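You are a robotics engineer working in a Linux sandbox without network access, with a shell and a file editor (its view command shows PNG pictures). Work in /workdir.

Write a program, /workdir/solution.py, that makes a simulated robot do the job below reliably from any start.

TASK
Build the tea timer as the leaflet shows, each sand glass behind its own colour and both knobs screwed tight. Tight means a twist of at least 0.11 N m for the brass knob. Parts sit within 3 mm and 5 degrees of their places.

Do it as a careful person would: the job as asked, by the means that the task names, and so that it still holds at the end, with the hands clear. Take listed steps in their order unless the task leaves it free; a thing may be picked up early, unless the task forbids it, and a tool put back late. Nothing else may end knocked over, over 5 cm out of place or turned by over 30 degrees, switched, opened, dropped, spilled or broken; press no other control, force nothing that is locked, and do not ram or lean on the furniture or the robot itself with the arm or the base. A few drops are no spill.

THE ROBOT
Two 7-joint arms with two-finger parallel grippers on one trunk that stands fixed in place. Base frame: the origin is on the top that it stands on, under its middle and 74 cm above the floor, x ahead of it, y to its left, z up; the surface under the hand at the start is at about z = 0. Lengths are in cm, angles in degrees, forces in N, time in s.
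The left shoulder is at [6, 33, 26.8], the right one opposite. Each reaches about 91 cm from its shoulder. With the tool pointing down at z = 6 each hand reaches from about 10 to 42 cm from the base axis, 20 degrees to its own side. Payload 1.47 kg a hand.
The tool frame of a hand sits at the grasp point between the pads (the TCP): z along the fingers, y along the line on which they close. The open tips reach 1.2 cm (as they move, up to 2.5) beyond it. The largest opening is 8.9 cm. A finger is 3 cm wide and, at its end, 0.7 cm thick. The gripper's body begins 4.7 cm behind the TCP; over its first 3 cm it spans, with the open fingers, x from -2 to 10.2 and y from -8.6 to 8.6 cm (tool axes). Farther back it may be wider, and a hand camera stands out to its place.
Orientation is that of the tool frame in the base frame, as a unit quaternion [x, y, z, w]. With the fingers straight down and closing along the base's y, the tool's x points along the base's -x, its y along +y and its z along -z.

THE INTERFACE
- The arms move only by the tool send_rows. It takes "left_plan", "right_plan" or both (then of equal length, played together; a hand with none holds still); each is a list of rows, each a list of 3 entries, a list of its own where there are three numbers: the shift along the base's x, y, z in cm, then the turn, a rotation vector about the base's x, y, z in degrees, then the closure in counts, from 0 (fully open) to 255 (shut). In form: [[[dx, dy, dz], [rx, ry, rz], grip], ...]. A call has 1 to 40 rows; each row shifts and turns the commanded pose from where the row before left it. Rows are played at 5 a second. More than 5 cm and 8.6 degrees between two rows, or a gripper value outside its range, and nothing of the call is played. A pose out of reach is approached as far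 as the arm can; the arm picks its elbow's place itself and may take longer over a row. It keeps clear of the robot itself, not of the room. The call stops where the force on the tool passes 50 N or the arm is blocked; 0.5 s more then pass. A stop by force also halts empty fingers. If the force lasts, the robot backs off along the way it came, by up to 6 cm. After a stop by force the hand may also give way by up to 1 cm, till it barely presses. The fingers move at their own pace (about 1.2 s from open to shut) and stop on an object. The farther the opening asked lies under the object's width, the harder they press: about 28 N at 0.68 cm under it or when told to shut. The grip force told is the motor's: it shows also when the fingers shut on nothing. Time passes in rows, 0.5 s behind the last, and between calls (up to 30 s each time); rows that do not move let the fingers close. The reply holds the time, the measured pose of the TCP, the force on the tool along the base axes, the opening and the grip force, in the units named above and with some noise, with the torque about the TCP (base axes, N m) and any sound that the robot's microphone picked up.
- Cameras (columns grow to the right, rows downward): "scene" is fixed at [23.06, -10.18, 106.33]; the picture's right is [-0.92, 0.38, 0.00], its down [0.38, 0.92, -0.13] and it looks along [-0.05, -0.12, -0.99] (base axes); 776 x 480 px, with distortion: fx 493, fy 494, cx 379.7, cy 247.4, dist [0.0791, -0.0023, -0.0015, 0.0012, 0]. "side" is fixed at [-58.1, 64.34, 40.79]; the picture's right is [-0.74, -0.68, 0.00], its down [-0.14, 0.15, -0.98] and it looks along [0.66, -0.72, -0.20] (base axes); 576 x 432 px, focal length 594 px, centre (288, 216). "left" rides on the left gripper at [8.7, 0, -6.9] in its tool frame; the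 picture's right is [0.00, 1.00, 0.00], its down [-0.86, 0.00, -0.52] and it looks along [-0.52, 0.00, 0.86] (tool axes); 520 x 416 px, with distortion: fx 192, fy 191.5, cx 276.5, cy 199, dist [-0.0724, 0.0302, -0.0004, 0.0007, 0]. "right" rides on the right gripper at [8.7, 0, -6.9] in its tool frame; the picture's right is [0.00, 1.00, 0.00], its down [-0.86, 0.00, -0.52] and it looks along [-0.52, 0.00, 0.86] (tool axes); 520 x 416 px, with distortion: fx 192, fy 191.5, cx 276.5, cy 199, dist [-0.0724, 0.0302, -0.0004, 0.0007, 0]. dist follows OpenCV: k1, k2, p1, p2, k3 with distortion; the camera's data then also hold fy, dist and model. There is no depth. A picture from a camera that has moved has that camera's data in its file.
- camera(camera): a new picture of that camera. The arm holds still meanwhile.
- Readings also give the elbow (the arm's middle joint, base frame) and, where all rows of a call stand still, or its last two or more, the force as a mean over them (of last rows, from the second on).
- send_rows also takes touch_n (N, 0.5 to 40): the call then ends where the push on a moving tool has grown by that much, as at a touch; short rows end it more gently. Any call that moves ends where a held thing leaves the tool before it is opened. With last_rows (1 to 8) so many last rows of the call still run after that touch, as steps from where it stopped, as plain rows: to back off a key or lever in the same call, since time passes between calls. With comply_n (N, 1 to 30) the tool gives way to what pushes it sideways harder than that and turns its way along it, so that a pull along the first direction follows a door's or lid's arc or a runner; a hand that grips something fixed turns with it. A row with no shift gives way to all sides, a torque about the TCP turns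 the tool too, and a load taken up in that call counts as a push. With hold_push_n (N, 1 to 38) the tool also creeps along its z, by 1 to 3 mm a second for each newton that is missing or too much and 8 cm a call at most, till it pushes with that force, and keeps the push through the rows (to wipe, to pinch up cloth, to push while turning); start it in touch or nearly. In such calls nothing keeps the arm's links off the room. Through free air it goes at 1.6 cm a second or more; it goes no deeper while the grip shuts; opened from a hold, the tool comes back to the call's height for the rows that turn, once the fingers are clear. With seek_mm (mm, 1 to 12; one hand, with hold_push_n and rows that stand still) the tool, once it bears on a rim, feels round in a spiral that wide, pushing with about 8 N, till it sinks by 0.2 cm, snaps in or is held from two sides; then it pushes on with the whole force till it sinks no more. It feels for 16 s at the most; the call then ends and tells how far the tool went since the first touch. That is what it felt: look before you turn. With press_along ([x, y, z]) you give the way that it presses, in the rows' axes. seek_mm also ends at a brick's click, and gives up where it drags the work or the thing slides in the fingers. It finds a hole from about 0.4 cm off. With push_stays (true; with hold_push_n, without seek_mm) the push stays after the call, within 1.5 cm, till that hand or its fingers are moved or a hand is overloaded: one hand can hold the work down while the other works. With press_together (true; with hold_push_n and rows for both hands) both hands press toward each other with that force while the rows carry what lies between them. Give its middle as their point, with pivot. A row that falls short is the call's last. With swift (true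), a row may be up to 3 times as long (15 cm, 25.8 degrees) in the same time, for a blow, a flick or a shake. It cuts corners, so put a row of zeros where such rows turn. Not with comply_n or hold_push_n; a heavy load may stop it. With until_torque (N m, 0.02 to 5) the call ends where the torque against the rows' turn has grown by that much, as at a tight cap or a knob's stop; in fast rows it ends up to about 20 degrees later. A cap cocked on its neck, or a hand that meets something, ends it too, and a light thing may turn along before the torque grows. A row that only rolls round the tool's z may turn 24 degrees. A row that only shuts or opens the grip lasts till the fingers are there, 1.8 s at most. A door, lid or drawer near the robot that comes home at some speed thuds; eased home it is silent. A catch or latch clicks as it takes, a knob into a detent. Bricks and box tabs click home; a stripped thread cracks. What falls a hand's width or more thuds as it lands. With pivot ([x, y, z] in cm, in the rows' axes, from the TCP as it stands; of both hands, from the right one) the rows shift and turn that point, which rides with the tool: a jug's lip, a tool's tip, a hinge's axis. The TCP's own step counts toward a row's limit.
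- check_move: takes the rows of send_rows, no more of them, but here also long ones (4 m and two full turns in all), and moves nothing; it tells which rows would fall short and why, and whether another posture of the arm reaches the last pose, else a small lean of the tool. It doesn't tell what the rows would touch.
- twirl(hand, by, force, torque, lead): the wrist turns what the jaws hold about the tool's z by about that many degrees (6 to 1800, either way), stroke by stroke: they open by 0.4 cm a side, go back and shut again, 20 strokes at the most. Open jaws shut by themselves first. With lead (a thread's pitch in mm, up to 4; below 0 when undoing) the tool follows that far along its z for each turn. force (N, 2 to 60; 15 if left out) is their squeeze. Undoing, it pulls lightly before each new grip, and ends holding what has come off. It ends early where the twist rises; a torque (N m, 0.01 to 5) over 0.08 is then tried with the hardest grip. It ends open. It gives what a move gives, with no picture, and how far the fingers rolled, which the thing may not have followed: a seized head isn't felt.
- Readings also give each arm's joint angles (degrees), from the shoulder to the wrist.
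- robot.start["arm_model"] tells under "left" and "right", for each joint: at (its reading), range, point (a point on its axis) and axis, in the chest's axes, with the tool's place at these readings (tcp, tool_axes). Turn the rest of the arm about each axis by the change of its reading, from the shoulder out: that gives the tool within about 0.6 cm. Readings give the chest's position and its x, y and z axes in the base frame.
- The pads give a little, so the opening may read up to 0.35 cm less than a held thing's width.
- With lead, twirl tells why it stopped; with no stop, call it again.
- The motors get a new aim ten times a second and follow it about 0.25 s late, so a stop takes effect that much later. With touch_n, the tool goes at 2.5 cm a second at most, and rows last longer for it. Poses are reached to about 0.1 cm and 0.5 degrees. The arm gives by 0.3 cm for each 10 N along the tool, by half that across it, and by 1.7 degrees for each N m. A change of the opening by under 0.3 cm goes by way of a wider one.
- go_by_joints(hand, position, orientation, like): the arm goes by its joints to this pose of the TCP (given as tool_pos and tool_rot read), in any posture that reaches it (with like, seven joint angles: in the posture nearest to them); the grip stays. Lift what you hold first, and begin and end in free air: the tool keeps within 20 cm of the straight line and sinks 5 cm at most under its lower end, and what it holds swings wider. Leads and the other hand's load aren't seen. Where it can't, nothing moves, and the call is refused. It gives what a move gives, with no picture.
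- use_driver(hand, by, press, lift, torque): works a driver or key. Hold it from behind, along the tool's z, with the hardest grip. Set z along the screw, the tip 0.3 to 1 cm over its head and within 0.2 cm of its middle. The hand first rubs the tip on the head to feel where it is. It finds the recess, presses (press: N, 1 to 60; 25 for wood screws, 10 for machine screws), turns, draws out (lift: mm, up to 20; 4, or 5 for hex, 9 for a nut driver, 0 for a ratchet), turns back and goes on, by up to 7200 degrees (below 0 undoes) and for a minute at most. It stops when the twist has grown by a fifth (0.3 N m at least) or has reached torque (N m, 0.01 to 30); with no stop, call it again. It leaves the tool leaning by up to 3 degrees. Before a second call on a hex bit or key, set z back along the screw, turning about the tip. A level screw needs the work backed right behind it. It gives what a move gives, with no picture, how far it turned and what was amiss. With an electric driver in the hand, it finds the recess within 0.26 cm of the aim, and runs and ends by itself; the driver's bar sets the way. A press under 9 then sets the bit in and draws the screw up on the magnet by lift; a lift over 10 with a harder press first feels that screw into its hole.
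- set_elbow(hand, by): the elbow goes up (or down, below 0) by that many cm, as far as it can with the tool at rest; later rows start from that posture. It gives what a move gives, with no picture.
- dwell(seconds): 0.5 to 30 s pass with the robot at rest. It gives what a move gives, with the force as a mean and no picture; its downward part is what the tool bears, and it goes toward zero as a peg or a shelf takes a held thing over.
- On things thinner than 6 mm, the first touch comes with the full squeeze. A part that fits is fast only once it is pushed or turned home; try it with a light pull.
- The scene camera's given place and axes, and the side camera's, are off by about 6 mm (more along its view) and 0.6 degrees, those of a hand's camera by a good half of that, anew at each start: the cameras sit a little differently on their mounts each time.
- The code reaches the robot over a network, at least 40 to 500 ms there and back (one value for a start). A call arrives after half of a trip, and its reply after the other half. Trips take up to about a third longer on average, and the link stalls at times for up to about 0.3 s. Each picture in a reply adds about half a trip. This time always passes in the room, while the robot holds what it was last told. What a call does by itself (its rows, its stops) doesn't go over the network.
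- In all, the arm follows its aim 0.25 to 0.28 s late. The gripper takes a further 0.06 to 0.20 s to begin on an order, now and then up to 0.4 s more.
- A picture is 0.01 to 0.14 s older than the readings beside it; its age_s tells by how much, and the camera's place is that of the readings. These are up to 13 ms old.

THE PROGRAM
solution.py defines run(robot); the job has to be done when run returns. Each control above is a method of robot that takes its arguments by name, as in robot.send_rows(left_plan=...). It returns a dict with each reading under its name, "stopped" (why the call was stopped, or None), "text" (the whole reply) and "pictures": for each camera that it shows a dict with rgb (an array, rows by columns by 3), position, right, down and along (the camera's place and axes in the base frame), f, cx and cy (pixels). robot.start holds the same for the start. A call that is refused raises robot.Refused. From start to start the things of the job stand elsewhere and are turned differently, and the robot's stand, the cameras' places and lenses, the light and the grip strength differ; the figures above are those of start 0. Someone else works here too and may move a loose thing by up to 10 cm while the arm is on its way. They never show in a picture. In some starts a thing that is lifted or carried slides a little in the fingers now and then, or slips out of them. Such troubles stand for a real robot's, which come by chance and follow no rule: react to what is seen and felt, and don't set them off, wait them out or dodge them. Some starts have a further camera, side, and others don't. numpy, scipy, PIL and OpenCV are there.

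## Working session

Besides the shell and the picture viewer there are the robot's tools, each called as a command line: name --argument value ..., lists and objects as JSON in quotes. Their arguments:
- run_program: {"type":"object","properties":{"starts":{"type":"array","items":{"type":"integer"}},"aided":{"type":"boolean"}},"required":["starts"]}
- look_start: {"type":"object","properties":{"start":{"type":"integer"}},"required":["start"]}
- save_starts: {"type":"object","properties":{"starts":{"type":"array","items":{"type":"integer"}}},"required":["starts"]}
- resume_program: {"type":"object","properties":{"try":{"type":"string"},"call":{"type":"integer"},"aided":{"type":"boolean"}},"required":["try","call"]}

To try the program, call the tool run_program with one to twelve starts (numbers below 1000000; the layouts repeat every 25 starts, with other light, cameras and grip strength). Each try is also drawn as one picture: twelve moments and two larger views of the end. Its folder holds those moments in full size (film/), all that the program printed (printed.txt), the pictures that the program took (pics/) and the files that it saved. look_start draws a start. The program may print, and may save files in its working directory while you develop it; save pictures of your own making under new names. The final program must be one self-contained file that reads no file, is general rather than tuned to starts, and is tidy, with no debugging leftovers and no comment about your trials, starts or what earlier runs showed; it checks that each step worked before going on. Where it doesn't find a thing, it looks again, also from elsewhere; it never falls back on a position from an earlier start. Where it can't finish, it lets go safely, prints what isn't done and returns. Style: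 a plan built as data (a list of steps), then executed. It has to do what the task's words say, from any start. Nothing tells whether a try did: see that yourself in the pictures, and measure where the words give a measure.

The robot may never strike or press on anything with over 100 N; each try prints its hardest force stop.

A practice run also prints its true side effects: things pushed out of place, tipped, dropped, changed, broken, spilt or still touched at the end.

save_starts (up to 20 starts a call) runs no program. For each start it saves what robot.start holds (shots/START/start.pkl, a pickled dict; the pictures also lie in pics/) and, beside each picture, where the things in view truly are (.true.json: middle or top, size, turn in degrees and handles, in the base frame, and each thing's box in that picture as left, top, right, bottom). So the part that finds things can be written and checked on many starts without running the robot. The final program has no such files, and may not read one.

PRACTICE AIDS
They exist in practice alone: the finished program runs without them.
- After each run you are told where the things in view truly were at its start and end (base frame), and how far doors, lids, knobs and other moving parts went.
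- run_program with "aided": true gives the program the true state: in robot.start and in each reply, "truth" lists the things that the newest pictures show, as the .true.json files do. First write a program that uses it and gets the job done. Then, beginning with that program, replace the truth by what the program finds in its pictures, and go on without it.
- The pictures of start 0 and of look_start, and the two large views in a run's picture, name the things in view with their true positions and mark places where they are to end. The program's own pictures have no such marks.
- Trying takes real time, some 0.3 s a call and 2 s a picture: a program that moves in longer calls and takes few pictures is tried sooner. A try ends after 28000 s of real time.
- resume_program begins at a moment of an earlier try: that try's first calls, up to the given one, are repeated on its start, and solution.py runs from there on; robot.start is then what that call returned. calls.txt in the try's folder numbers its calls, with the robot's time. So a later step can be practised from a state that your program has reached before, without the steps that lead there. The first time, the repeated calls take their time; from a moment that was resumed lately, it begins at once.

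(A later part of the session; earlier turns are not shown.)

View /workdir/pics/a.png

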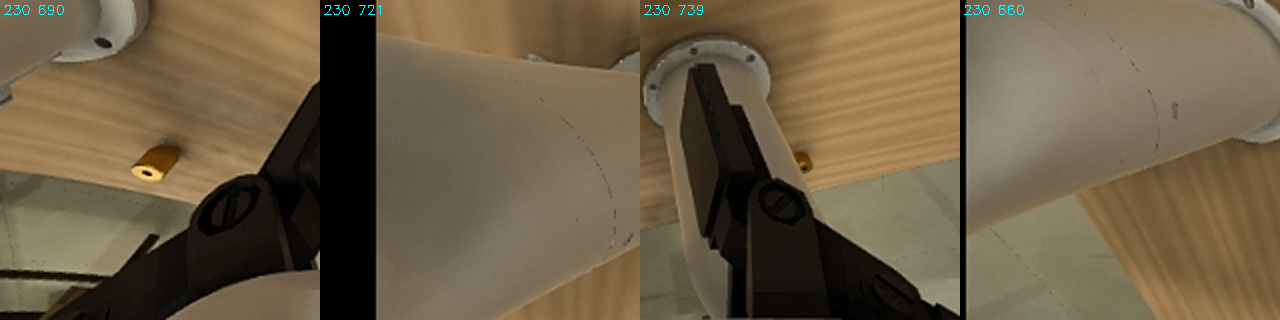

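```bash
cd /workdir && ls && wc -l src/*.py && cat src/80_plan.py && cat dev/final.sh dev/mk.sh
```

```text
dev
pics
runs
shots
show.py
show2.py
solution.py
src
start0
  146 src/10_geometry.py
  125 src/20_kinematics.py
  273 src/30_motion.py
  183 src/40_shapes.py
  260 src/50_vision.py
  302 src/60_cell.py
  522 src/70_skills.py
   62 src/80_plan.py
 1873 total
# ---------------------------------------------------------------------------- the plan

Step = namedtuple("Step", "skill name part x")
PLAN = [
    Step(Fitting, "green glass", GLASS_PART, SOCKET_X["green"]),
    Step(Fitting, "red glass", GLASS_PART, SOCKET_X["red"]),
    Step(Fitting, "yellow glass", GLASS_PART, SOCKET_X["yellow"]),
    Step(Fitting, "first spindle", SPINDLE_PART, ROD_X[0]),
    Step(Fitting, "second spindle", SPINDLE_PART, ROD_X[1]),
    Step(Bridging, "top bar", BAR_PART, 0),
    Step(Screwing, "first knob", KNOB_PART, ROD_X[0]),
    Step(Screwing, "second knob", KNOB_PART, ROD_X[1]),
]
MOST_SETBACKS = 8


def build(cell, jobs):
    """Carries out the first job that isn't done until none is left, and recovers from troubles on the way."""
    setbacks, job, setback = Counter(), None, None
    while undone := [each for each in jobs if each.name not in cell.done]:
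        try:
            if setback:
                job.recover(setback)
            else:
                job = undone[0]
                job.carry_out()
                cell.done.add(job.name)
            setback = None
        except (Trouble, cell.robot.Refused) as trouble:
            log("TROUBLE", trouble)
            setback = trouble
            setbacks[job.name] += 1
            if setbacks[job.name] > MOST_SETBACKS:
                raise
    for name, error in cell.review().items():
        if error is None or error > 0.3:
            print(f"The last look doesn't show the {name} in its place.")


def stand_clear(cell, jobs):
    """Sets down what is still held, opens the hands and sends the arms to rest."""
    for job in jobs:
        with suppress(Trouble, cell.robot.Refused):
            job.let_go()
    for arm in (cell.worker, cell.worker.other):
        with suppress(Trouble, cell.robot.Refused):
            if not len(arm.load):
                arm.set_gap(min(arm.gap + 1, FULL_GAP))
            arm.travel(arm.rest_joints())


def run(robot):
    cell = Cell(robot)
    jobs = [step.skill(cell, step.name, step.part, step.x) for step in PLAN]
    try:
        cell.survey()
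        build(cell, jobs)
    except (Trouble, robot.Refused) as trouble:
        print(f"Stopped: {trouble}.")
    stand_clear(cell, jobs)
    undone = [step.name for step in PLAN if step.name not in cell.done]
    print(f"Not done: {', '.join(undone)}." if undone else "All steps are done.")
cd /workdir; cat src/*.py | grep -v "self\.note(\|^ *log(" > ${1:-solution.py}
python - ${1:-solution.py} <<'P'
import sys,ast,re
s=open(sys.argv[1]).read();t=ast.parse(s)
print(len(s.split('\n')),'lines; long:',[i+1 for i,l in enumerate(s.split('\n')) if len(l)>120])
names={n.name for n in ast.walk(t) if isinstance(n,(ast.FunctionDef,ast.ClassDef))}|{n.id for n in ast.walk(t) if isinstance(n,ast.Name) and isinstance(n.ctx,ast.Store)}|{n.attr for n in ast.walk(t) if isinstance(n,ast.Attribute) and isinstance(n.ctx,ast.Store)}
print('once:',[n for n in names if len(re.findall(r'\b%s\b'%n,s))<2])
for f in ast.walk(t):
    if isinstance(f,ast.FunctionDef):
        st={n.id for n in ast.walk(f) if isinstance(n,ast.Name) and isinstance(n.ctx,ast.Store)}|{a.arg for a in f.args.args}
        ld={n.id for n in ast.walk(f) if isinstance(n,ast.Name) and isinstance(n.ctx,ast.Load)}
        if st-ld-{'_','self'}: print('unused',f.name,st-ld-{'_','self'})
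print(re.findall(r'\bterr\b|\blog\(.*|truth|\.note\(',s))
P
cd /workdir; cat src/*.py dev/trace.py $@ > solution.py; python -c "compile(open('solution.py').read(),'s','exec')"
```

```bash
cd /workdir && cat src/60_cell.py
```

```text
# ---------------------------------------------------------------------------- the things and where they are

# shape and blocks: what it looks like and the room it takes; levels: the heights at which it may stand;
# headings: how it may be turned; holder: the room taken by what it stands in at first; sure: the least score
# at which it counts as found; lying and held: what it looks like on its side and in the hand; tilts: those at
# which it is sought after a fall.
Kind = namedtuple("Kind", "shape blocks levels headings holder sure lying held tilts",
                  defaults=(range(1), [], 0.55, None, None, []))
TABLE_OR_BOARD = (0, BOARD_TOP)
TABLE = [-6, -78], [64, 78]


def post(radius, height, x=0.0, y=0.0):
    return box(Pose(), [x, y, height / 2], [0, 0, max(height / 2 - 0.7 * radius, 0)], radius)


def slab(length, width, top, x=0.0):
    return box(Pose(), [x, 0, top / 2], [length / 2, width / 2, abs(top) / 2])


KINDS = {
    "base": Kind(BASE, [slab(19.6, 7.2, BASE_TOP)] + [post(0.3, ROD_TOP, x, ROW_Y) for x in ROD_X], [0],
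                 range(0, 360, 6), sure=0.45),
    "leaflet": Kind(LEAFLET, [box(PAGE, [0, 14.85, -3], [21, 14.85, 3], 0.3), box(Pose(), [0, 11, 0], [21, 9, 3])],
                    [0], range(-120, -59, 3), sure=0.68),
    "small board": Kind(BOARDS[1], [slab(19, 16, BOARD_TOP)], [0], range(0, 180, 4), sure=0.63),
    "large board": Kind(BOARDS[0], [slab(22, 19, BOARD_TOP)], [0], range(0, 180, 4), sure=0.45),
    **{f"{colour} glass": Kind(shape, [post(1.04, GLASS_LENGTH)], TABLE_OR_BOARD, holder=[slab(3, 3, 0.5)],
                               lying=LYING_GLASSES[colour], held=HELD_GLASSES[colour], tilts=[90])
       for colour, shape in GLASSES.items()},
    "top bar": Kind(BAR, [slab(19.6, 3.4, BAR_THICKNESS)], (*TABLE_OR_BOARD, 2.1), range(0, 180, 4),
                    [slab(1, 4.6, -1.2, x) for x in (-6, 6)], sure=0.63, lying=EDGEWISE_BAR, tilts=[25, 55, 85]),
    **dict.fromkeys(("first spindle", "second spindle"),
                    Kind(SPINDLE, [post(0.82, SPINDLE_LENGTH)], TABLE_OR_BOARD, holder=[post(0.3, 5)],
                         lying=LYING_SPINDLE, held=HELD_SPINDLE, tilts=[90])),
    **dict.fromkeys(("first knob", "second knob"), Kind(KNOB, [post(1.04, KNOB_HEIGHT)], (*TABLE_OR_BOARD, BASE_TOP))),
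}


def moved(blocks, pose):
    return [block._replace(pose=pose @ block.pose) for block in blocks]


def middle(name, pose):
    return pose(KINDS[name].blocks[0].pose.p)


def resting(name, tilt):
    """How a part rests at the table's origin when it is tipped by some angle, the bar about its length."""
    block, turn = KINDS[name].blocks[0], rot_vec(tilt * (X if name == "top bar" else Y))
    return Pose(np.abs(turn[2]) @ [block.rounding, block.half[1], block.pose.p[2]] * Z, turn) @ block.pose.inv()


class Cell:
    """The robot, and what it knows of the things in front of it."""

    def __init__(self, robot):
        self.robot, self.readings = robot, robot.start
        self.arms = {hand: Arm(self, hand) for hand in SHOULDER}
        self.lenses = {hand: Lens() for hand in SHOULDER}
        self.worker = self.arms["right"]
        self.places = {}    # the poses of loose things
        self.fitted = {}    # the poses of fitted parts on the base
        self.done = set()
        self.holders = []

    def call(self, name, **arguments):
        reply = getattr(self.robot, name)(**arguments)
        if "left_tool_pos" in reply:
            self.readings = reply
        return reply

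    def pose_of(self, name):
        return self.places["base"] @ self.fitted[name] if name in self.fitted else self.places[name]

    def blocks(self, names):
        return [block for name in names for block in moved(KINDS[name].blocks, self.pose_of(name))]

    def boxes(self, skip=()):
        """The room that the table and all on it take."""
        return [box(Pose(), [0, 0, -50], [200, 200, 50])] + self.holders + self.blocks(self.places.keys() - skip)

    def level(self, point):
        """The height of the table, the board or the base under a point."""
        slabs = [self.blocks([name])[0] for name in self.places if name.endswith(("board", "base"))]
        return max((2 * b.half[2] for b in slabs if gap_to_boxes(point[None] * [1, 1, 0], 0, [b]) < 0.5), default=0)

    def walls(self):
        """How far ahead, to the left and to the right the arms may go."""
        ahead = self.places["leaflet"].p[0] + 21.5 if "leaflet" in self.places else 50
        side = self.places["base"].p[1] if "base" in self.places else None
        return np.array([ahead, 47, 47] if side is None else [ahead, max(64 + side, 47), max(64 - side, 47)])

    def timer(self, without=None):
        """The shape of the timer as far as it is built."""
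        shape = BASE
        for name in sorted(self.fitted.keys() - {without}):
            shape = shape.plus(KINDS[name].shape, self.fitted[name])
        return shape

    def among_timer(self, name, shape, pose):
        return shape.among(self.timer(without=name), pose.inv() @ self.places["base"])

    def shape_of(self, name, pose):
        kind = KINDS[name]
        return self.timer() if name == "base" else kind.lying if kind.lying and pose.tilt > 45 else kind.shape

    # ---- looking

    def look(self, arm):
        arm.send([STILL])
        arm.true_up()
        picture = self.call("camera", camera=arm.hand)["pictures"][arm.hand]
        return View(picture, self.lenses[arm.hand], arm.pose, arm.gap + 0.1, arm.load)

    def look_from(self, arm, options, roll=0):
        """A view from the handiest of some options, in a list that is empty where none of them can be had."""
        option = arm.take_up(arm.stances(options, arm.gap, self.boxes(), arm.load, roll, arm.joints))
        if not option:
            return []
        arm.move(option.pose)
        return [self.look(arm)]

    def sweep(self, arm):
        """Views of the whole table."""
        side = 1 if arm.hand == "right" else -1
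        return [view for y, lean in ((-32, 0), (-20, 15), (-7, 0), (10, 15), (24, 0))
                for view in self.look_from(arm, [Option(Pose([30, side * y, 32], pointing_down(0) @ rot_y(lean)))])]

    def circle(self, arm, spot, close=False):
        """Views of a spot from up to three sides."""
        poses = [Pose(spot + rot_z(yaw) @ (5 * X), pointing_down(yaw)) for yaw in range(0, 360, 30)]
        options = [Option(arm.stage(pose), 20) for pose in poses]
        if close:
            options += [Option(Pose(spot + above * Z, pose.r), above) for pose in poses for above in (7, 12)]
        views = []
        for _ in range(3):
            views += self.look_from(arm, [option for option in options if all(
                abs(wrap(option.pose.yaw - view.tool.yaw)) > 50 for view in views)])
        return views

    def calibrate(self, arm):
        """Turns the open hand over the base, once, to learn how its camera sits."""
        lens = self.lenses[arm.hand]
        if lens.calibrated:
            return []
        arm.set_gap(FULL_GAP)
        poses = [arm.stage(Pose(self.places["base"].p, pointing_down(yaw))).at_height(19) for yaw in range(0, 360, 30)]
        views, home = self.look_from(arm, [Option(pose) for pose in poses], roll=110), arm.aim
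        if not views:
            raise Trouble(f"the {arm.hand} hand can't look at the base")
        for way in (1, -1):
            turned = (Pose(home.p, rot_z(way * angle) @ home.r) for angle in (110, 80, 50))
            goal = next(filter(arm.is_clear, turned), None)
            if goal:
                arm.move(goal, turn_step=20)
                views.append(self.look(arm))
                arm.move(home, turn_step=20)
        lens.find_place(views)
        if not self.find("base", Search(views, home.p - 25, home.p + 25)):
            raise Missing("base")
        self.places["base"] = lens.find_aim(views, self.timer(), self.places["base"])
        return views

    # ---- finding things

    def is_free(self, name, pose):
        """Whether a thing could be at this pose, given where the others are."""
        others = self.places.keys() - {name, *(self.fitted if name == "base" else ())}
        if name.endswith("board"):
            return all(norm(pose.p - self.places[other].p) > 15 for other in others if other.endswith("board"))
        return gap_to_boxes(middle(name, pose)[None], 0, self.blocks(others)) > 0.3

    def find(self, name, search, fallen=False, doubt=0.0):
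        """Looks for a thing, which may have fallen over, all through a search; notes its place if it is found."""
        kind = KINDS[name]
        ways = [(Pose(), kind.headings)] + [(resting(name, tilt), range(0, 360, 6)) for tilt in kind.tilts if fallen]
        found = [(score - 0.1 * (self.level(middle(name, pose)) in {*kind.levels} - {level}), pose, len(headings) > 1)
                 for rest, headings in ways for level in kind.levels
                 for score, pose in search.find(self.shape_of(name, rest), rest.shifted(level * Z), headings)
                 if score > (min(kind.sure, 0.5) if rest.tilt else kind.sure) - doubt and self.is_free(name, pose)]
        if found:
            _, pose, turns = max(found, key=lambda entry: entry[0])
            self.places[name] = fit(self.shape_of(name, pose), pose, search.views, [1, 1, 0, 0, 0, 3 * turns])
        return bool(found)

    def confirm(self, name, views, reach=0.9):
        """Whether the views show a thing about where it is thought to be; if so its place is refined."""
        pose = self.places[name]
        shape = self.shape_of(name, pose)
        turns = (0, -2, 2) if len(KINDS[name].headings) > 1 or 45 < pose.tilt < 135 else (0,)
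        pose = settle(shape, [Pose(pose.p, rot_z(turn) @ pose.r) for turn in turns], views,
                      lattice(reach, reach, 0, 0.15))[1]
        pose = fit(shape, pose, views, [1, 1, 0, 0, 0, 3 * (len(turns) > 1)])
        edges, colours = likeness(shape, pose, views)
        if edges[0] < 0.4 or (colours[0] < 0.3 and name != "base"):
            return False
        self.places[name] = pose
        return True

    def inspect(self, name):
        """Looks from close by at how a part has come to rest."""
        centre = middle(name, self.places[name])
        arm = min(self.arms.values(), key=lambda arm: 10 * (arm is not self.worker)
                  + abs(norm((centre - SHOULDER[arm.hand])[:2]) - 37))
        self.calibrate(arm)
        if views := self.circle(arm, centre, close=True):
            self.places[name] = max(self.possible_poses(name, views), key=lambda entry: entry[0])[1]

    def ways_to_rest(self, name):
        """How a part may lie at its place, flat or propped up: poses, their shifts, and how far off they may be."""
        pose, centre, is_bar = self.places[name], middle(name, self.places[name]), name == "top bar"
        tumbles = [(0, 180)] + [(yaw, 90) for yaw in range(0, 360, 20)] if name.endswith("knob") else []
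        for yaw, tilt in [(pose.yaw, 0)] + tumbles:
            yield ([flat_pose(*centre[:2], yaw, self.level(centre)) @ resting(name, tilt)],
                   lattice(0.6, 0.6, 0, 0.1), [0.3, 0.3, 0, 0, 0, 6 * (is_bar or tilt == 90)])
        under = flat_pose(*centre[:2], pose.yaw if is_bar else heading(pose.r[:, 2]), 1.2)
        for rest in [resting(name, tilt) for tilt in (range(-80, 81, 20) if is_bar else [90, -90] * (pose.tilt > 45))]:
            yield ([under @ nudged(rest, [0, 0, 0, 0, slope, 0], Pose(middle(name, rest)))
                    for slope in range(-12, 13, 4)], lattice(0.8, 0.8, 1.2, 0.2), [0.3, 0.3, 0.2, 6, 6, 3])

    def possible_poses(self, name, views):
        """For each way in which a part may rest, a score and the pose that fits the views best."""
        for guesses, shifts, spread in self.ways_to_rest(name):
            shape = self.shape_of(name, guesses[0])
            pose = settle(shape, guesses, views, shifts)[1]
            pose = fit(shape, pose, views, spread, Pose(middle(name, pose)))
            yield parallelism(shape, pose, views) - spread[2] / 4, pose

    def find_again(self, name):
        """Looks for a thing round its last place, and then all over the table."""
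        spot, page = self.pose_of(name).p, (self.places["leaflet"] @ PAGE)(oblong(0, 15.5, 0, 21, 14.2)[0])
        arms, views = [self.worker] + [self.worker.other] * (not len(self.worker.load)), []
        for arm, near in [(arm, near) for arm in arms for near in (True, False)]:
            if name != "base":
                self.calibrate(arm)
            seen = [view.leave_out(page) for view in (self.circle(arm, spot) if near else self.sweep(arm))]
            views += seen
            if seen and self.find(name, Search(seen, spot - 16, spot + 16) if near else Search(views, *TABLE), True):
                break
        else:
            if not (views and self.find(name, Search(views, *TABLE), True, doubt=0.12)):
                raise Missing(name)
        if name != "base":
            self.inspect(name)

    def seat_error(self, name, views):
        """By how much the views show a fitted part too high; None where they don't show it there."""
        pose = self.pose_of(name)
        shape = self.among_timer(name, KINDS[name].shape, pose)
        seen = settle(shape, [pose], views, lattice(0, 0, 1, 0.1))[1]
        seen = fit(shape, seen, views, [0.04, 0.04, 0.5, 0.5, 0.5, 0.3])
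        log(name, "check", np.ravel(likeness(shape, seen, views)), seen.p - pose.p, terr(name, pose))
        return seen.p[2] - pose.p[2] if likeness(shape, seen, views)[0] > 0.4 else None

    def review(self):
        """Looks at the timer from some sides; returns the seat error of each part that the bar doesn't cover."""
        views = self.circle(self.worker, self.places["base"].p)
        if not views or not self.confirm("base", views):
            raise Missing("base")
        cover = self.fitted.get("top bar", Pose()).p[2]
        return {name: self.seat_error(name, views) for name, seat in self.fitted.items() if seat.p[2] >= cover}

    def review_after_fall(self):
        """Looks whether a fall has knocked fitted parts off the timer; those are no longer done."""
        for name in [name for name, error in self.review().items() if error is None]:
            self.places[name] = seat = self.pose_of(name)
            with suppress(Missing):
                self.find_again(name)
            if norm(self.places[name].p - seat.p) > 2:
                del self.fitted[name]
                self.done.discard(name)

    def survey(self):
        """Sends the arms to rest, and finds the base, the leaflet, the boards and all parts."""
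        left, right = self.arms["left"], self.arms["right"]
        for arm in sorted(self.arms.values(), key=lambda arm: abs(arm.pose.p[1])):
            arm.move(arm.aim.at_height(max(arm.aim.p[2], 34)))
        for arm in (left, right, left):
            arm.travel(arm.rest_joints())
        views = []
        for arm, again in ((right, False), (left, False), (right, True), (left, True)):
            boards = [at.p for name, at in self.places.items() if name.endswith("board") and again]
            seen = [view for spot in boards for view in self.circle(arm, spot)] or self.sweep(arm)
            views += seen
            if seen and not self.lenses[arm.hand].calibrated:
                self.lenses[arm.hand].find_place(seen)
            search = Search(seen, *TABLE)
            if all([name in self.places or self.find(name, search) for name in ("leaflet", "base")]):
                with suppress(Trouble):
                    views += self.calibrate(arm)
                search = Search(views, *TABLE)
                for name in list(KINDS)[2:]:
                    self.find(name, search)
            missing = [name for name in KINDS if name not in self.places and not (again and name.endswith("board"))]
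            all_near = all(any(norm((at.p - view.tool.p)[:2]) < 34 for view in views) for at in self.places.values())
            if not missing and (all_near or again):
                self.holders = [block for name, at in self.places.items() for block in moved(KINDS[name].holder, at)]
                return
        raise Trouble(f"not in sight: {', '.join(missing)}")
```

```bash
cd /workdir && cat src/70_skills.py
```

```text
# ---------------------------------------------------------------------------- handling the parts

# width: what the fingers close on; grips: (cost, the tool's pose on the part); headings: the turns that leave it
# the same; body: spheres round it; meets and seats: the heights of its foot where it first meets the timer and
# where it comes to rest on it; slack: how far above its seat it may seem to stop and yet be home.
Part = namedtuple("Part", "width height grips headings body meets seats slack")
ANY_HEADING = range(0, 360, 15)
REACH = 2.45
GENTLE, FIRM = 2.5, 7
TAPS, PUSHES = 22, 14
SNUG, TIGHT, TIGHTEST = 0.07, 0.135, 0.19


def grips(tip, leans, offsets=(0,), lean_cost=0.2, cost=0):
    """Grips with the finger tips this far above a part's foot."""
    return [(cost + abs(offset) / 1.3 + lean_cost * abs(lean),
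             Pose([offset, 0, tip + 1.5 * abs(math.sin(math.radians(lean))) * (tip < 1)],
                  pointing_down(0) @ rot_y(lean)) @ Pose(-REACH * Z)) for lean in leans for offset in offsets]


def slanted_grip(spot, yaw, lean):
    """A leaning pose of the tool round something low on a spot, the fingers' corners just over the ground."""
    axes = pointing_down(yaw) @ rot_y(lean)
    slant = axes[:, 2] * [1, 1, 0]
    return Pose(spot + 1.3 * slant + (0.2 + 1.5 * norm(slant)) * Z, axes) @ Pose(-REACH * Z)


GLASS_PART = Part(2.07, GLASS_LENGTH, grips(7.35, (0, 15, -15)), ANY_HEADING, beads(Z, 9 * Z, 1.1, 5),
                  BASE_TOP, SOCKET_FLOOR, 0.45)
SPINDLE_PART = Part(1.64, SPINDLE_LENGTH, grips(6.0, (0, 15, -15)), ANY_HEADING, beads(0.8 * Z, 8 * Z, 0.9, 5),
                    ROD_TOP, BASE_TOP, 0.55)
BAR_PART = Part(3.4, BAR_THICKNESS, grips(-0.8, (0, 12, -12, 25, -25), (0, 2, -2, 3.4, -3.4))
                + grips(0.15, (0, 12, -12, 25, -25), (0, 2.5, -2.5, 5, -5), lean_cost=1, cost=30), (0, 180),
                beads([-8.7, 0, 0.4], [8.7, 0, 0.4], 1.6, 9), ROD_TOP, BASE_TOP + SPINDLE_LENGTH, 0.25)
KNOB_PART = Part(2.07, KNOB_HEIGHT, grips(0.2, (0, 15, -15), lean_cost=0.4) + grips(0.2, [0], (0.85, -0.85), cost=6),
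                 ANY_HEADING, beads(Z, Z, 1.1, 1), ROD_TOP, ROD_TOP - 0.3, 0.3)


class Carrying:
    """Taking up one loose part, and setting it down again."""

    def __init__(self, cell, name, part):
        self.cell, self.name, self.part = cell, name, part
        self.arm, self.grip, self.first_grip = cell.worker, None, None
        self.blocked = []    # poses of the tool at which taking hold has failed

    @property
    def opening(self):
        return self.part.width + 1.3

    @property
    def pose(self):
        """Where the held part is."""
        return self.arm.pose @ self.grip.inv()

    def body(self, grip):
        spheres = np.array(self.part.body)
        return np.column_stack([grip.inv()(spheres[:, :3]), spheres[:, 3]])

    def twins(self, pose):
        return [pose @ flat_pose(0, 0, yaw) for yaw in self.part.headings]

    def stances(self, arm, poses, grip, gap=None, then=None):
        """The ways in which an arm can hold the part at any of these poses."""
        options = [Option(pose @ grip, 20 * sum(map((pose @ grip).is_near, self.blocked)), pose) for pose in poses]
        return arm.stances(options, gap or self.part.width + 0.8, self.cell.boxes([self.name]), self.body(grip),
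                           then=then)

    def approach(self, stances):
        """Takes the hand above one of the stances; returns the part's pose that goes with it."""
        option = self.arm.take_up(stances)
        if not option:
            raise Trouble(f"the {self.arm.hand} arm finds no way for the {self.name}")
        return option.note

    def choices(self, some_grips):
        """Each arm with each grip behind what that costs, cheapest first."""
        return sorted(((cost + (arm.hand == "left") + 2 * (arm is not self.cell.worker), arm, grip)
                       for cost, grip in some_grips for arm in self.cell.arms.values()), key=lambda c: c[0])

    def choose_grip(self, some_grips, sources, targets):
        """The arm, grip and stances at the sources that serve best for the way to the targets, if any."""
        least, best = np.inf, None
        for cost, arm, grip in self.choices(some_grips):
            if cost + 0.5 > least:
                break
            there = self.stances(arm, sources, grip, self.opening) and self.stances(arm, targets(arm, grip), grip)
            if there and cost + there[0].cost < least:
                here = self.stances(arm, sources, grip, self.opening, there[0].joints)
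                if here and cost + there[0].cost + here[0].cost < least:
                    least, best = cost + there[0].cost + here[0].cost, (arm, grip, here)
        return best

    def grasp(self, arm, grip, stances):
        """Looks at the part from just above, takes hold of it in the chosen way and lifts it."""
        cell, self.arm = self.cell, arm
        cell.calibrate(arm)
        arm.set_gap(self.opening + 1.5)
        stands = cell.places[self.name] = self.approach(stances)
        top = stands(np.array(self.part.body)[:, :3])[:, 2].max() + 1
        hover = (stands @ grip).at_height(top + 5)
        self.blocked.append(stands @ grip)
        if arm.clear_for([hover], [self.name]):
            arm.move(hover)
        else:
            arm.set_gap(self.opening)
            if arm.move(hover, step=0.5, touch_n=GENTLE):
                raise Trouble(f"something is in the way to the {self.name}")
        if not cell.confirm(self.name, [cell.look(arm)]):
            raise Missing(self.name)
        goal = cell.places[self.name] @ grip
        arm.set_gap(self.opening)
        if arm.move(goal.at_height(top + 3.6), goal, step=0.5, touch_n=GENTLE):
            if arm.pose.p[2] > goal.p[2] + 0.3:
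                raise Missing(self.name)
            arm.move(arm.aim.shifted(0.15 * Z))
        arm.set_gap(0)
        if self.has_slipped_out() or arm.gap > self.part.width + 0.2:
            raise Missing(self.name)
        self.blocked.pop()
        in_hand = arm.pose.inv() @ cell.places[self.name]
        in_hand.p[1] = grip.inv().p[1]
        self.grip = self.first_grip = in_hand.inv()
        arm.load = self.body(self.grip)
        arm.move(arm.aim.shifted(5 * Z), step=1)
        self.feel_part()

    def has_slipped_out(self):
        return self.arm.gap < min(self.part.width, self.part.height) - 0.55

    def feel_part(self):
        if self.has_slipped_out():
            raise Trouble(f"the {self.name} has slipped out of the fingers")

    def release(self):
        self.arm.set_gap(self.part.width + 0.8)
        self.grip, self.arm.load = None, NO_LOAD

    def free_rests(self, arm, grip, tilt):
        """Poses of the part at this tilt on roomy spots of the table, as low as the fingers allow."""
        points, things = np.array(spots(range(16, 47, 2), range(-56, 57, 2), [0.5])), self.cell.boxes([self.name])[1:]
        room = np.minimum(gap_to_boxes(points[:, None], 0, things),
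                          (self.cell.walls() - points @ np.array([X, Y, -Y]).T).min(1) - 5)
        merit = np.minimum(room, 10) - 0.3 * np.abs(norm((points - SHOULDER[arm.hand])[:, :2]) - 36)
        merit[room < 4] = -np.inf
        rest, hand, body = resting(self.name, tilt), hand_spheres(self.part.width), np.array(self.part.body)
        rest = rest.shifted(max(0.25 - ((rest @ grip)(hand[:, :3])[:, 2] - hand[:, 3]).min(), 0) * Z)
        rests = []
        while np.isfinite(merit.max()) and len(rests) < 40:
            spot = points[merit.argmax()]
            turned = (flat_pose(*spot[:2], yaw) @ rest for yaw in range(0, 360, 30))
            rests += [at for at in turned if gap_to_boxes(at(body[:, :3]), body[:, 3], things + MAST) > 2.5]
            merit[norm(points - spot) < 12] = -np.inf
        return rests

    def set_down(self, rests):
        """Puts the held part down at one of the rests, by touch."""
        arm = self.arm
        rest = self.approach(self.stances(arm, rests, self.grip, then=arm.joints))
        goal = rest @ self.grip
        arm.move(goal.shifted(3 * Z))
        arm.move(goal.shifted(-0.6 * Z), step=0.2, touch_n=GENTLE)
        arm.move(arm.aim.shifted(0.1 * Z))
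        self.feel_part()
        self.cell.places[self.name] = rest
        arm.set_gap(arm.gap + 1)
        arm.move(arm.aim.shifted(Z), step=0.5)
        self.release()
        arm.set_gap(self.opening + 1.5)
        arm.withdraw()

    def rearrange(self):
        """Moves the part to where there is room, and turns it toward upright on the way if it can."""
        for some_grips, sources, next_tilt in self.rearrangements(self.cell.places[self.name]):
            rests = partial(self.handy_rests, tilt=next_tilt)
            if choice := self.choose_grip(some_grips, sources, rests):
                self.grasp(*choice)
                self.set_down(rests(self.arm, self.grip))
                return self.cell.find_again(self.name)
        raise Trouble(f"no arm can take hold of the {self.name}")

    def rearrangements(self, pose):
        """Grips, poses to take hold at and the tilt to follow: for a quarter turn, or else for none."""
        tilt = 90 * round(pose.tilt / 90)
        if tilt == 90:
            pose = Pose(pose.p, rot_z(heading(pose.r[:, 2])) @ rot_y(pose.tilt))
        sources = [pose] if tilt == 90 else self.twins(pose)
        if tilt:
            yield self.turning_grips(pose), sources, tilt - 90
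        yield self.edge_grips(pose), sources, tilt

    def low_grip(self, pose, turn, lean, offset=0.0):
        """A grip near the head of a part that is low on the ground, turned from the way that the head points."""
        spot = pose(max(self.part.height - 2.4, 0.75) * Z)
        spot[2] = self.cell.level(spot) if self.part is KNOB_PART else max(spot[2] - self.part.width / 2, 0)
        yaw = heading(pose.r[:, 1]) - 90 + turn
        return pose.inv() @ slanted_grip(spot + rot_z(yaw) @ (offset * X), yaw, lean)

    def turning_grips(self, pose):
        """Grips with the hand leaning to the side of the part's head, the camera above or below it."""
        return [(i + turn / 90, self.low_grip(pose, turn, lean if turn else -lean))
                for i, lean in enumerate((45, 55, 35, 62)) for turn in (0, 180)]

    def edge_grips(self, pose):
        """Grips for a part in a tight spot, some of them with the fingers' edges only."""
        turns = range(0, 360, 90 if self.part is KNOB_PART and 45 < pose.tilt < 135 else 180)
        return [(3 * abs(offset) + abs(lean) / 15 + turn % 180 / 20, self.low_grip(pose, turn, lean, offset))
                for turn in turns for lean in (0, 20, -20, 40, -40) for offset in (0, 1, -1)]

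    def handy_rests(self, arm, grip, tilt):
        """Free rests; of those on the part's side, only the ones from which it can best be stood up."""
        rests = self.free_rests(arm, grip, tilt)
        if tilt != 90:
            return rests
        next_grip = self.turning_grips(resting(self.name, 90))[0][1]
        return [stance.option.note for stance in self.stances(arm, rests, next_grip)[:12]]

    def recover(self, trouble):
        """Gets the hand clear after a trouble, and looks for what has gone astray."""
        cell, arm, astray = self.cell, self.cell.worker, getattr(trouble, "name", None)
        arm.force()
        dropped = self.grip and self.has_slipped_out()
        if dropped:
            astray, cell.places[self.name] = self.name, flat_pose(*self.pose.p[:2])
            self.release()
        if not self.grip:
            arm.set_gap(max(arm.gap, self.part.width + 0.8))
        arm.withdraw()
        if not self.grip:
            arm.set_gap(FULL_GAP)
        if astray:
            cell.find_again(astray)
        if dropped:
            cell.review_after_fall()

    def let_go(self):
        """Sets down the part if it is still held."""
        if self.grip and not self.has_slipped_out():
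            self.set_down(self.free_rests(self.arm, self.grip, 90 * round(self.pose.tilt / 90)))


class Hunch:
    """How likely each shift of a part, along and across the fingers, is to take it over its opening.

    The play tells how far off it may be and yet go in; other is a second, less likely guess besides no shift.
    """

    def __init__(self, play, other=0 * X):
        self.play, self.shifts = play, play * lattice(8, 4, 0, 0.5)
        self.chances = sum(share * (1 + norm((self.shifts - guess) / play / [2, 1.3, np.inf]) ** 2) ** -1.8
                           for share, guess in ((1, 0 * X), (0.4, other)))

    def nearness(self, shifts):
        return np.exp(-(norm((shifts - self.shifts)[..., :2]) / self.play) ** 3)

    def best(self):
        return self.shifts[np.argmax(self.nearness(self.shifts[:, None]) @ self.chances)]

    def rule_out(self, shift):
        self.chances *= 1 - 0.93 * self.nearness(shift)


class Fitting(Carrying):
    """The way of one part from where it stands to its seat on the timer."""

    def __init__(self, cell, name, part, x):
        super().__init__(cell, name, part)
        self.seat, self.misses = Pose([x, ROW_Y, part.seats]), 0

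    def carry_out(self):
        self.pick()
        self.push_home(self.insert())
        self.release()
        error = self.check(self.seat)
        if error > self.part.slack:
            self.cell.places[self.name] = self.cell.pose_of(self.name).shifted(error * Z)
            del self.cell.fitted[self.name]
            raise Trouble(f"the {self.name} sits too high")

    def pick(self):
        """Takes the part up, after standing it up or getting it out of a tight spot if need be."""
        cell = self.cell
        for _ in range(5):
            if self.grip:
                return
            pose, seats = cell.places[self.name], self.twins(cell.places["base"] @ self.seat)
            if pose.tilt < 45 and (choice := self.choose_grip(self.part.grips, self.twins(pose), lambda *_: seats)):
                return self.grasp(*choice)
            self.rearrange()
        raise Trouble(f"the {self.name} won't stand")

    def look_at_base(self, reach=0.9):
        view = self.cell.look(self.arm)
        if not self.cell.confirm("base", [view], reach):
            raise Missing("base")
        return view

    def look_at_part(self, view, swings):
        """Checks how the part sits in the fingers, where it may have slid and, if it swings, turned."""
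        pose, views = self.pose, [View(view.picture, view.lens, view.tool, self.arm.gap + 0.1)]
        shape = self.cell.among_timer(self.name, KINDS[self.name].held or KINDS[self.name].shape, pose)
        pads = Pose(self.arm.pose(1.5 * Z), pose.r)
        turns = np.array([0, -1.5, 1.5, -3, 3, -4.5, 4.5, -6, 6, -8, 8, -10, 10] if swings else [0])
        highest = (self.arm.pose @ self.first_grip.inv()).p[2] - pose.p[2] + 0.15
        slides = np.arange(-1.5, max(highest, 0.05), 0.1)
        scores = np.array([np.mean(likeness(shape, nudged(pose, [0, 0, 0, 0, turn, 0], pads), views,
                                            np.outer(slides, Z)), 0) for turn in turns])
        scores -= 0.008 * np.abs(turns)[:, None] + 0.08 * np.abs(slides)
        i, j = np.unravel_index(scores.argmax(), scores.shape)
        seen = fit(shape, nudged(pose, [0, 0, slides[j], 0, turns[i], 0], pads), views,
                   [0.07, 0.03, 0.3, 0.1, 1.5 * swings, 0.3], pads)
        change = pose.inv() @ seen
        self.note("in hand", scores[0, 15], scores.max(), change.p, turn_of(change.r))
        has_moved = not -0.1 < change.p[2] < 0.2 or change.tilt > 1.5
        if has_moved and change.p[2] < highest and likeness(shape, seen, views)[0] > 0.35:
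            self.grip = seen.inv() @ self.arm.pose

    def bring_to_seat(self):
        """Brings the part to just over its seat; returns the part's pose where it will meet the timer."""
        cell, arm, is_bar = self.cell, self.arm, self.part is BAR_PART
        base = cell.places["base"]
        seat = self.approach(self.stances(arm, self.twins(base @ self.seat), self.grip, then=arm.joints))
        on_base = base.inv() @ seat.at_height(self.part.meets)
        self.feel_part()
        if is_bar:
            arm.move(next(filter(arm.is_clear, (arm.aim @ Pose(by * Y) for by in (11, -11, 8, -8))), arm.aim))
        self.look_at_part(self.look_at_base(), swings=self.part is not KNOB_PART)
        meeting = cell.places["base"] @ on_base
        goal = meeting.shifted(1.5 * Z) @ self.grip
        arm.move(goal.at_height(arm.aim.p[2]), goal)
        self.look_at_part(cell.look(arm) if is_bar else self.look_at_base(0.3), swings=is_bar)
        return meeting.shifted(0.35 * ((cell.places["base"] @ on_base).p - meeting.p))

    def is_caught(self):
        """Whether the held part is hemmed in to both sides, as a knob is by the end of its rod."""
        arm, rest, along = self.arm, self.arm.aim, self.cell.places["base"].r[:, 0]
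        pushes = []
        for side in (1, -1):
            arm.move(rest.shifted(0.06 * Z + side * 0.24 * along), step=0.1)
            pushes.append(arm.force() @ along)
        arm.move(rest, step=0.1)
        self.note("caught", np.array(pushes))
        return pushes[1] - pushes[0] > 2.5

    def insert(self):
        """Lowers the part lightly, and again a little aside, until it goes in; returns its pose at home."""
        arm, part, meeting = self.arm, self.part, self.bring_to_seat()
        hunch, shallowest = Hunch(0.085, -(self.grip @ self.first_grip.inv()).p), np.inf
        for _ in range(TAPS):
            goal = meeting @ Pose(hunch.best()) @ self.grip
            arm.move(arm.aim.at_height(goal.p[2] + 0.5), goal.shifted(0.5 * Z))
            arm.true_up()
            touched = arm.move(goal.shifted(-0.7 * Z), step=0.12, touch_n=GENTLE)
            self.feel_part()
            reached = meeting.inv()(self.pose.p)
            depth = -reached[2]
            self.note("tap", hunch.best()[:2], "depth", depth, "at", reached[:2])
            shallowest = min(shallowest, max(depth, 0.05))
            has_sunk = touched and depth > shallowest + 0.22 if part is KNOB_PART else not touched
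            if depth > 0.1 and (has_sunk or self.is_caught()):
                return (goal @ self.grip.inv()).at_height(part.seats)
            if not touched:
                raise Missing("base")
            hunch.rule_out(reached)
            if depth < -0.15:
                self.grip = self.grip.shifted(-depth * Z)
        self.misses += 1
        if self.misses % 2 == 0:
            self.let_go()
            self.cell.find_again(self.name)
        raise Trouble(f"the {self.name} doesn't go in")

    def push_home(self, home):
        """Lowers the inserted part to its seat; where it snags, lifts it a little and tries again aside."""
        arm, hunch = self.arm, Hunch(0.045)
        for _ in range(PUSHES):
            goal = home @ Pose(hunch.best()) @ self.grip
            touched = arm.move(goal.at_height(arm.aim.p[2]), goal.shifted(-0.7 * Z), step=0.3, touch_n=FIRM)
            self.feel_part()
            reached = home.inv()(self.pose.p)
            self.note("seated", reached, hunch.best()[:2])
            if not touched:
                raise Missing("base")
            if reached[2] < self.part.slack:
                return
            hunch.rule_out(reached)
            arm.move(arm.aim.shifted(0.3 * Z))
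            side_push = arm.force() * [1, 1, 0]
            self.note("side", home.r.T @ side_push)
            if norm(side_push) > 1:
                home = home.shifted(0.05 * unit(side_push))
        raise Trouble(f"the {self.name} doesn't go all the way down")

    def check(self, seat):
        """Lifts the hand off and looks whether the part is in its place; returns by how much it is too high."""
        cell, arm = self.cell, self.arm
        cell.places[self.name], cell.fitted[self.name] = cell.places["base"] @ seat, seat
        arm.move(arm.aim.shifted(3 * Z), step=1)
        arm.move(arm.aim.shifted(5 * Z))
        arm.set_gap(self.opening + 1.5)
        error = cell.seat_error(self.name, [self.look_at_base()])
        if error is None or error > self.part.slack:
            error = cell.review()[self.name]
        if error is None:
            del cell.fitted[self.name]
            raise Missing(self.name)
        return error


class Bridging(Fitting):
    """The way of the top bar on to both rods."""

    def rearrangements(self, pose):
        """Pinches from above, however the bar lies; it is then let down so that it topples flat."""
        roll, shut, things = heading(pose.r[2, :0:-1]), hand_spheres(BAR_THICKNESS), self.cell.boxes([self.name])
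        under = middle(self.name, pose) - middle(self.name, resting(self.name, roll))
        tools = [(2 * abs(offset) + abs(lean) + 20 * rise,
                  slanted_grip(under + offset * pose.r[:, 0] + rise * Z, pose.yaw + turn, lean))
                 for offset in range(-8, 9, 2) for turn in (0, 180) for lean in (0, 20, -20)
                 for rise in (0, 0.2 + abs(roll) / 60)]
        pinches = [(cost, pose.inv() @ tool) for cost, tool in tools
                   if gap_to_boxes(tool(shut[:, :3]) + 0.5 * Z, shut[:, 3], things) > 0.4]
        yield pinches, [pose], np.clip(roll - np.clip(roll, -25, 25), -65, 65)


class Screwing(Fitting):
    """The way of a knob on to its rod and down the thread."""

    def carry_out(self):
        if self.name not in self.cell.fitted:
            self.start_thread()
        home = self.seat.at_height(BAR_PART.seats + BAR_THICKNESS)
        stroke = self.reach_round(home.shifted(0.35 * Z))
        tight = self.screw_down(stroke)
        self.release()
        if self.check(home) > self.part.slack or not tight:
            raise Trouble(f"the {self.name} isn't screwed down")

    def start_thread(self):
        """Sets the knob on its rod and gives it a first turn."""
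        self.pick()
        self.insert()
        try:
            stroke = self.stroke_range(self.pose.p)
            self.wind_back(stroke)
            self.turn(stroke, SNUG)
        finally:
            self.release()
            self.check(self.seat)

    def reach_round(self, seat):
        """Puts the open fingers round the knob on its rod; returns the stroke through which they can turn."""
        cell = self.cell
        arm, grip, stances = self.choose_turning_grip(cell.places["base"] @ seat)
        self.arm, before = arm, cell.places["base"]
        cell.calibrate(arm)
        knob = self.approach(stances)
        arm.move((knob @ grip).shifted(5 * Z))
        self.look_at_base()
        knob = cell.places["base"] @ before.inv() @ knob
        arm.set_gap(self.opening)
        if arm.move((knob @ grip).shifted(3 * Z), knob @ grip, step=0.5, touch_n=FIRM):
            raise Trouble(f"the fingers don't get round the {self.name}")
        return self.stroke_range(knob.p)

    def choose_turning_grip(self, pose):
        """The arm, the grip and the stances at the knob that leave the most room to turn."""
        least, best = np.inf, None
        for cost, arm, grip in self.choices(self.part.grips):
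            if cost + 0.5 > least:
                break
            stances = self.stances(arm, self.twins(pose), grip, self.opening)
            yaws = np.array([stance.option.note.yaw for stance in stances])
            rolls = np.array([stance.joints[6] for stance in stances])
            near = (np.abs(wrap(yaws - yaws[:, None])) < 65) & (np.abs(rolls - rolls[:, None]) < 90)
            stances = sorted((stance._replace(cost=stance.cost + 0.8 * (9 - count))
                              for stance, count in zip(stances, near.sum(1))), key=lambda stance: stance.cost)
            if stances and cost + stances[0].cost < least:
                least, best = cost + stances[0].cost, (arm, grip, stances)
        if not best:
            raise Trouble(f"no arm can turn the {self.name}")
        self.note("turning", least, best[0].hand, 180 - best[1].tilt)
        return best

    def stroke_range(self, axis):
        """Poses of the tool round a knob's axis, clockwise, as far both ways as the arm can turn."""
        arm, skip, ways = self.arm, ["base", self.name, *self.cell.fitted], []
        for way in (1, -1):
            poses = [nudged(arm.aim, [0, 0, 0, 0, 0, way * angle], Pose(axis)) for angle in range(8, 210, 8)]
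            ways.append(poses[:arm.clear_for(poses, skip)])
        while len(ways[0]) + len(ways[1]) > 26:
            max(ways, key=len).pop()
        self.note("range", len(ways[0]) * 8, len(ways[1]) * 8)
        if not ways[0] + ways[1]:
            raise Trouble(f"there is no room to turn the {self.name}")
        return ways[0][::-1] + [arm.aim] + ways[1]

    def wind_back(self, stroke):
        now = min(range(len(stroke)), key=lambda i: norm(turn_of(stroke[i].r @ self.arm.aim.r.T)))
        self.arm.move(*stroke[now::-1], turn_step=8.5)

    def turn(self, stroke, torque, step=8.5):
        """Turns the held knob through a stroke, bearing down a little; tells whether the twist stopped it."""
        return self.arm.move(*(pose.shifted(-0.12 * Z) for pose in stroke[1:]), turn_step=step, until_torque=torque)

    def screw_down(self, stroke):
        """Turns the knob, stroke by stroke, until it is snug and then tight; tells whether it got tight."""
        twists, stage = (SNUG, TIGHT, TIGHTEST), 0
        for _ in range(450 // max(len(stroke) - 1, 5)):
            self.wind_back(stroke)
            self.arm.set_gap(0 if stage else self.part.width - 0.55)
            if self.arm.gap < self.part.width - 0.4:
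                break
            stopped = self.turn(stroke[:9 - 2 * stage], twists[stage], 2) if stage else self.turn(stroke, SNUG)
            if stage: self.note("tight", _, stage, stopped, self.arm.reading("grip_force"))
            if twists[stage] == TIGHTEST:
                return True
            stage = stage + 1 if stopped else 0
            self.release()
        return False
```

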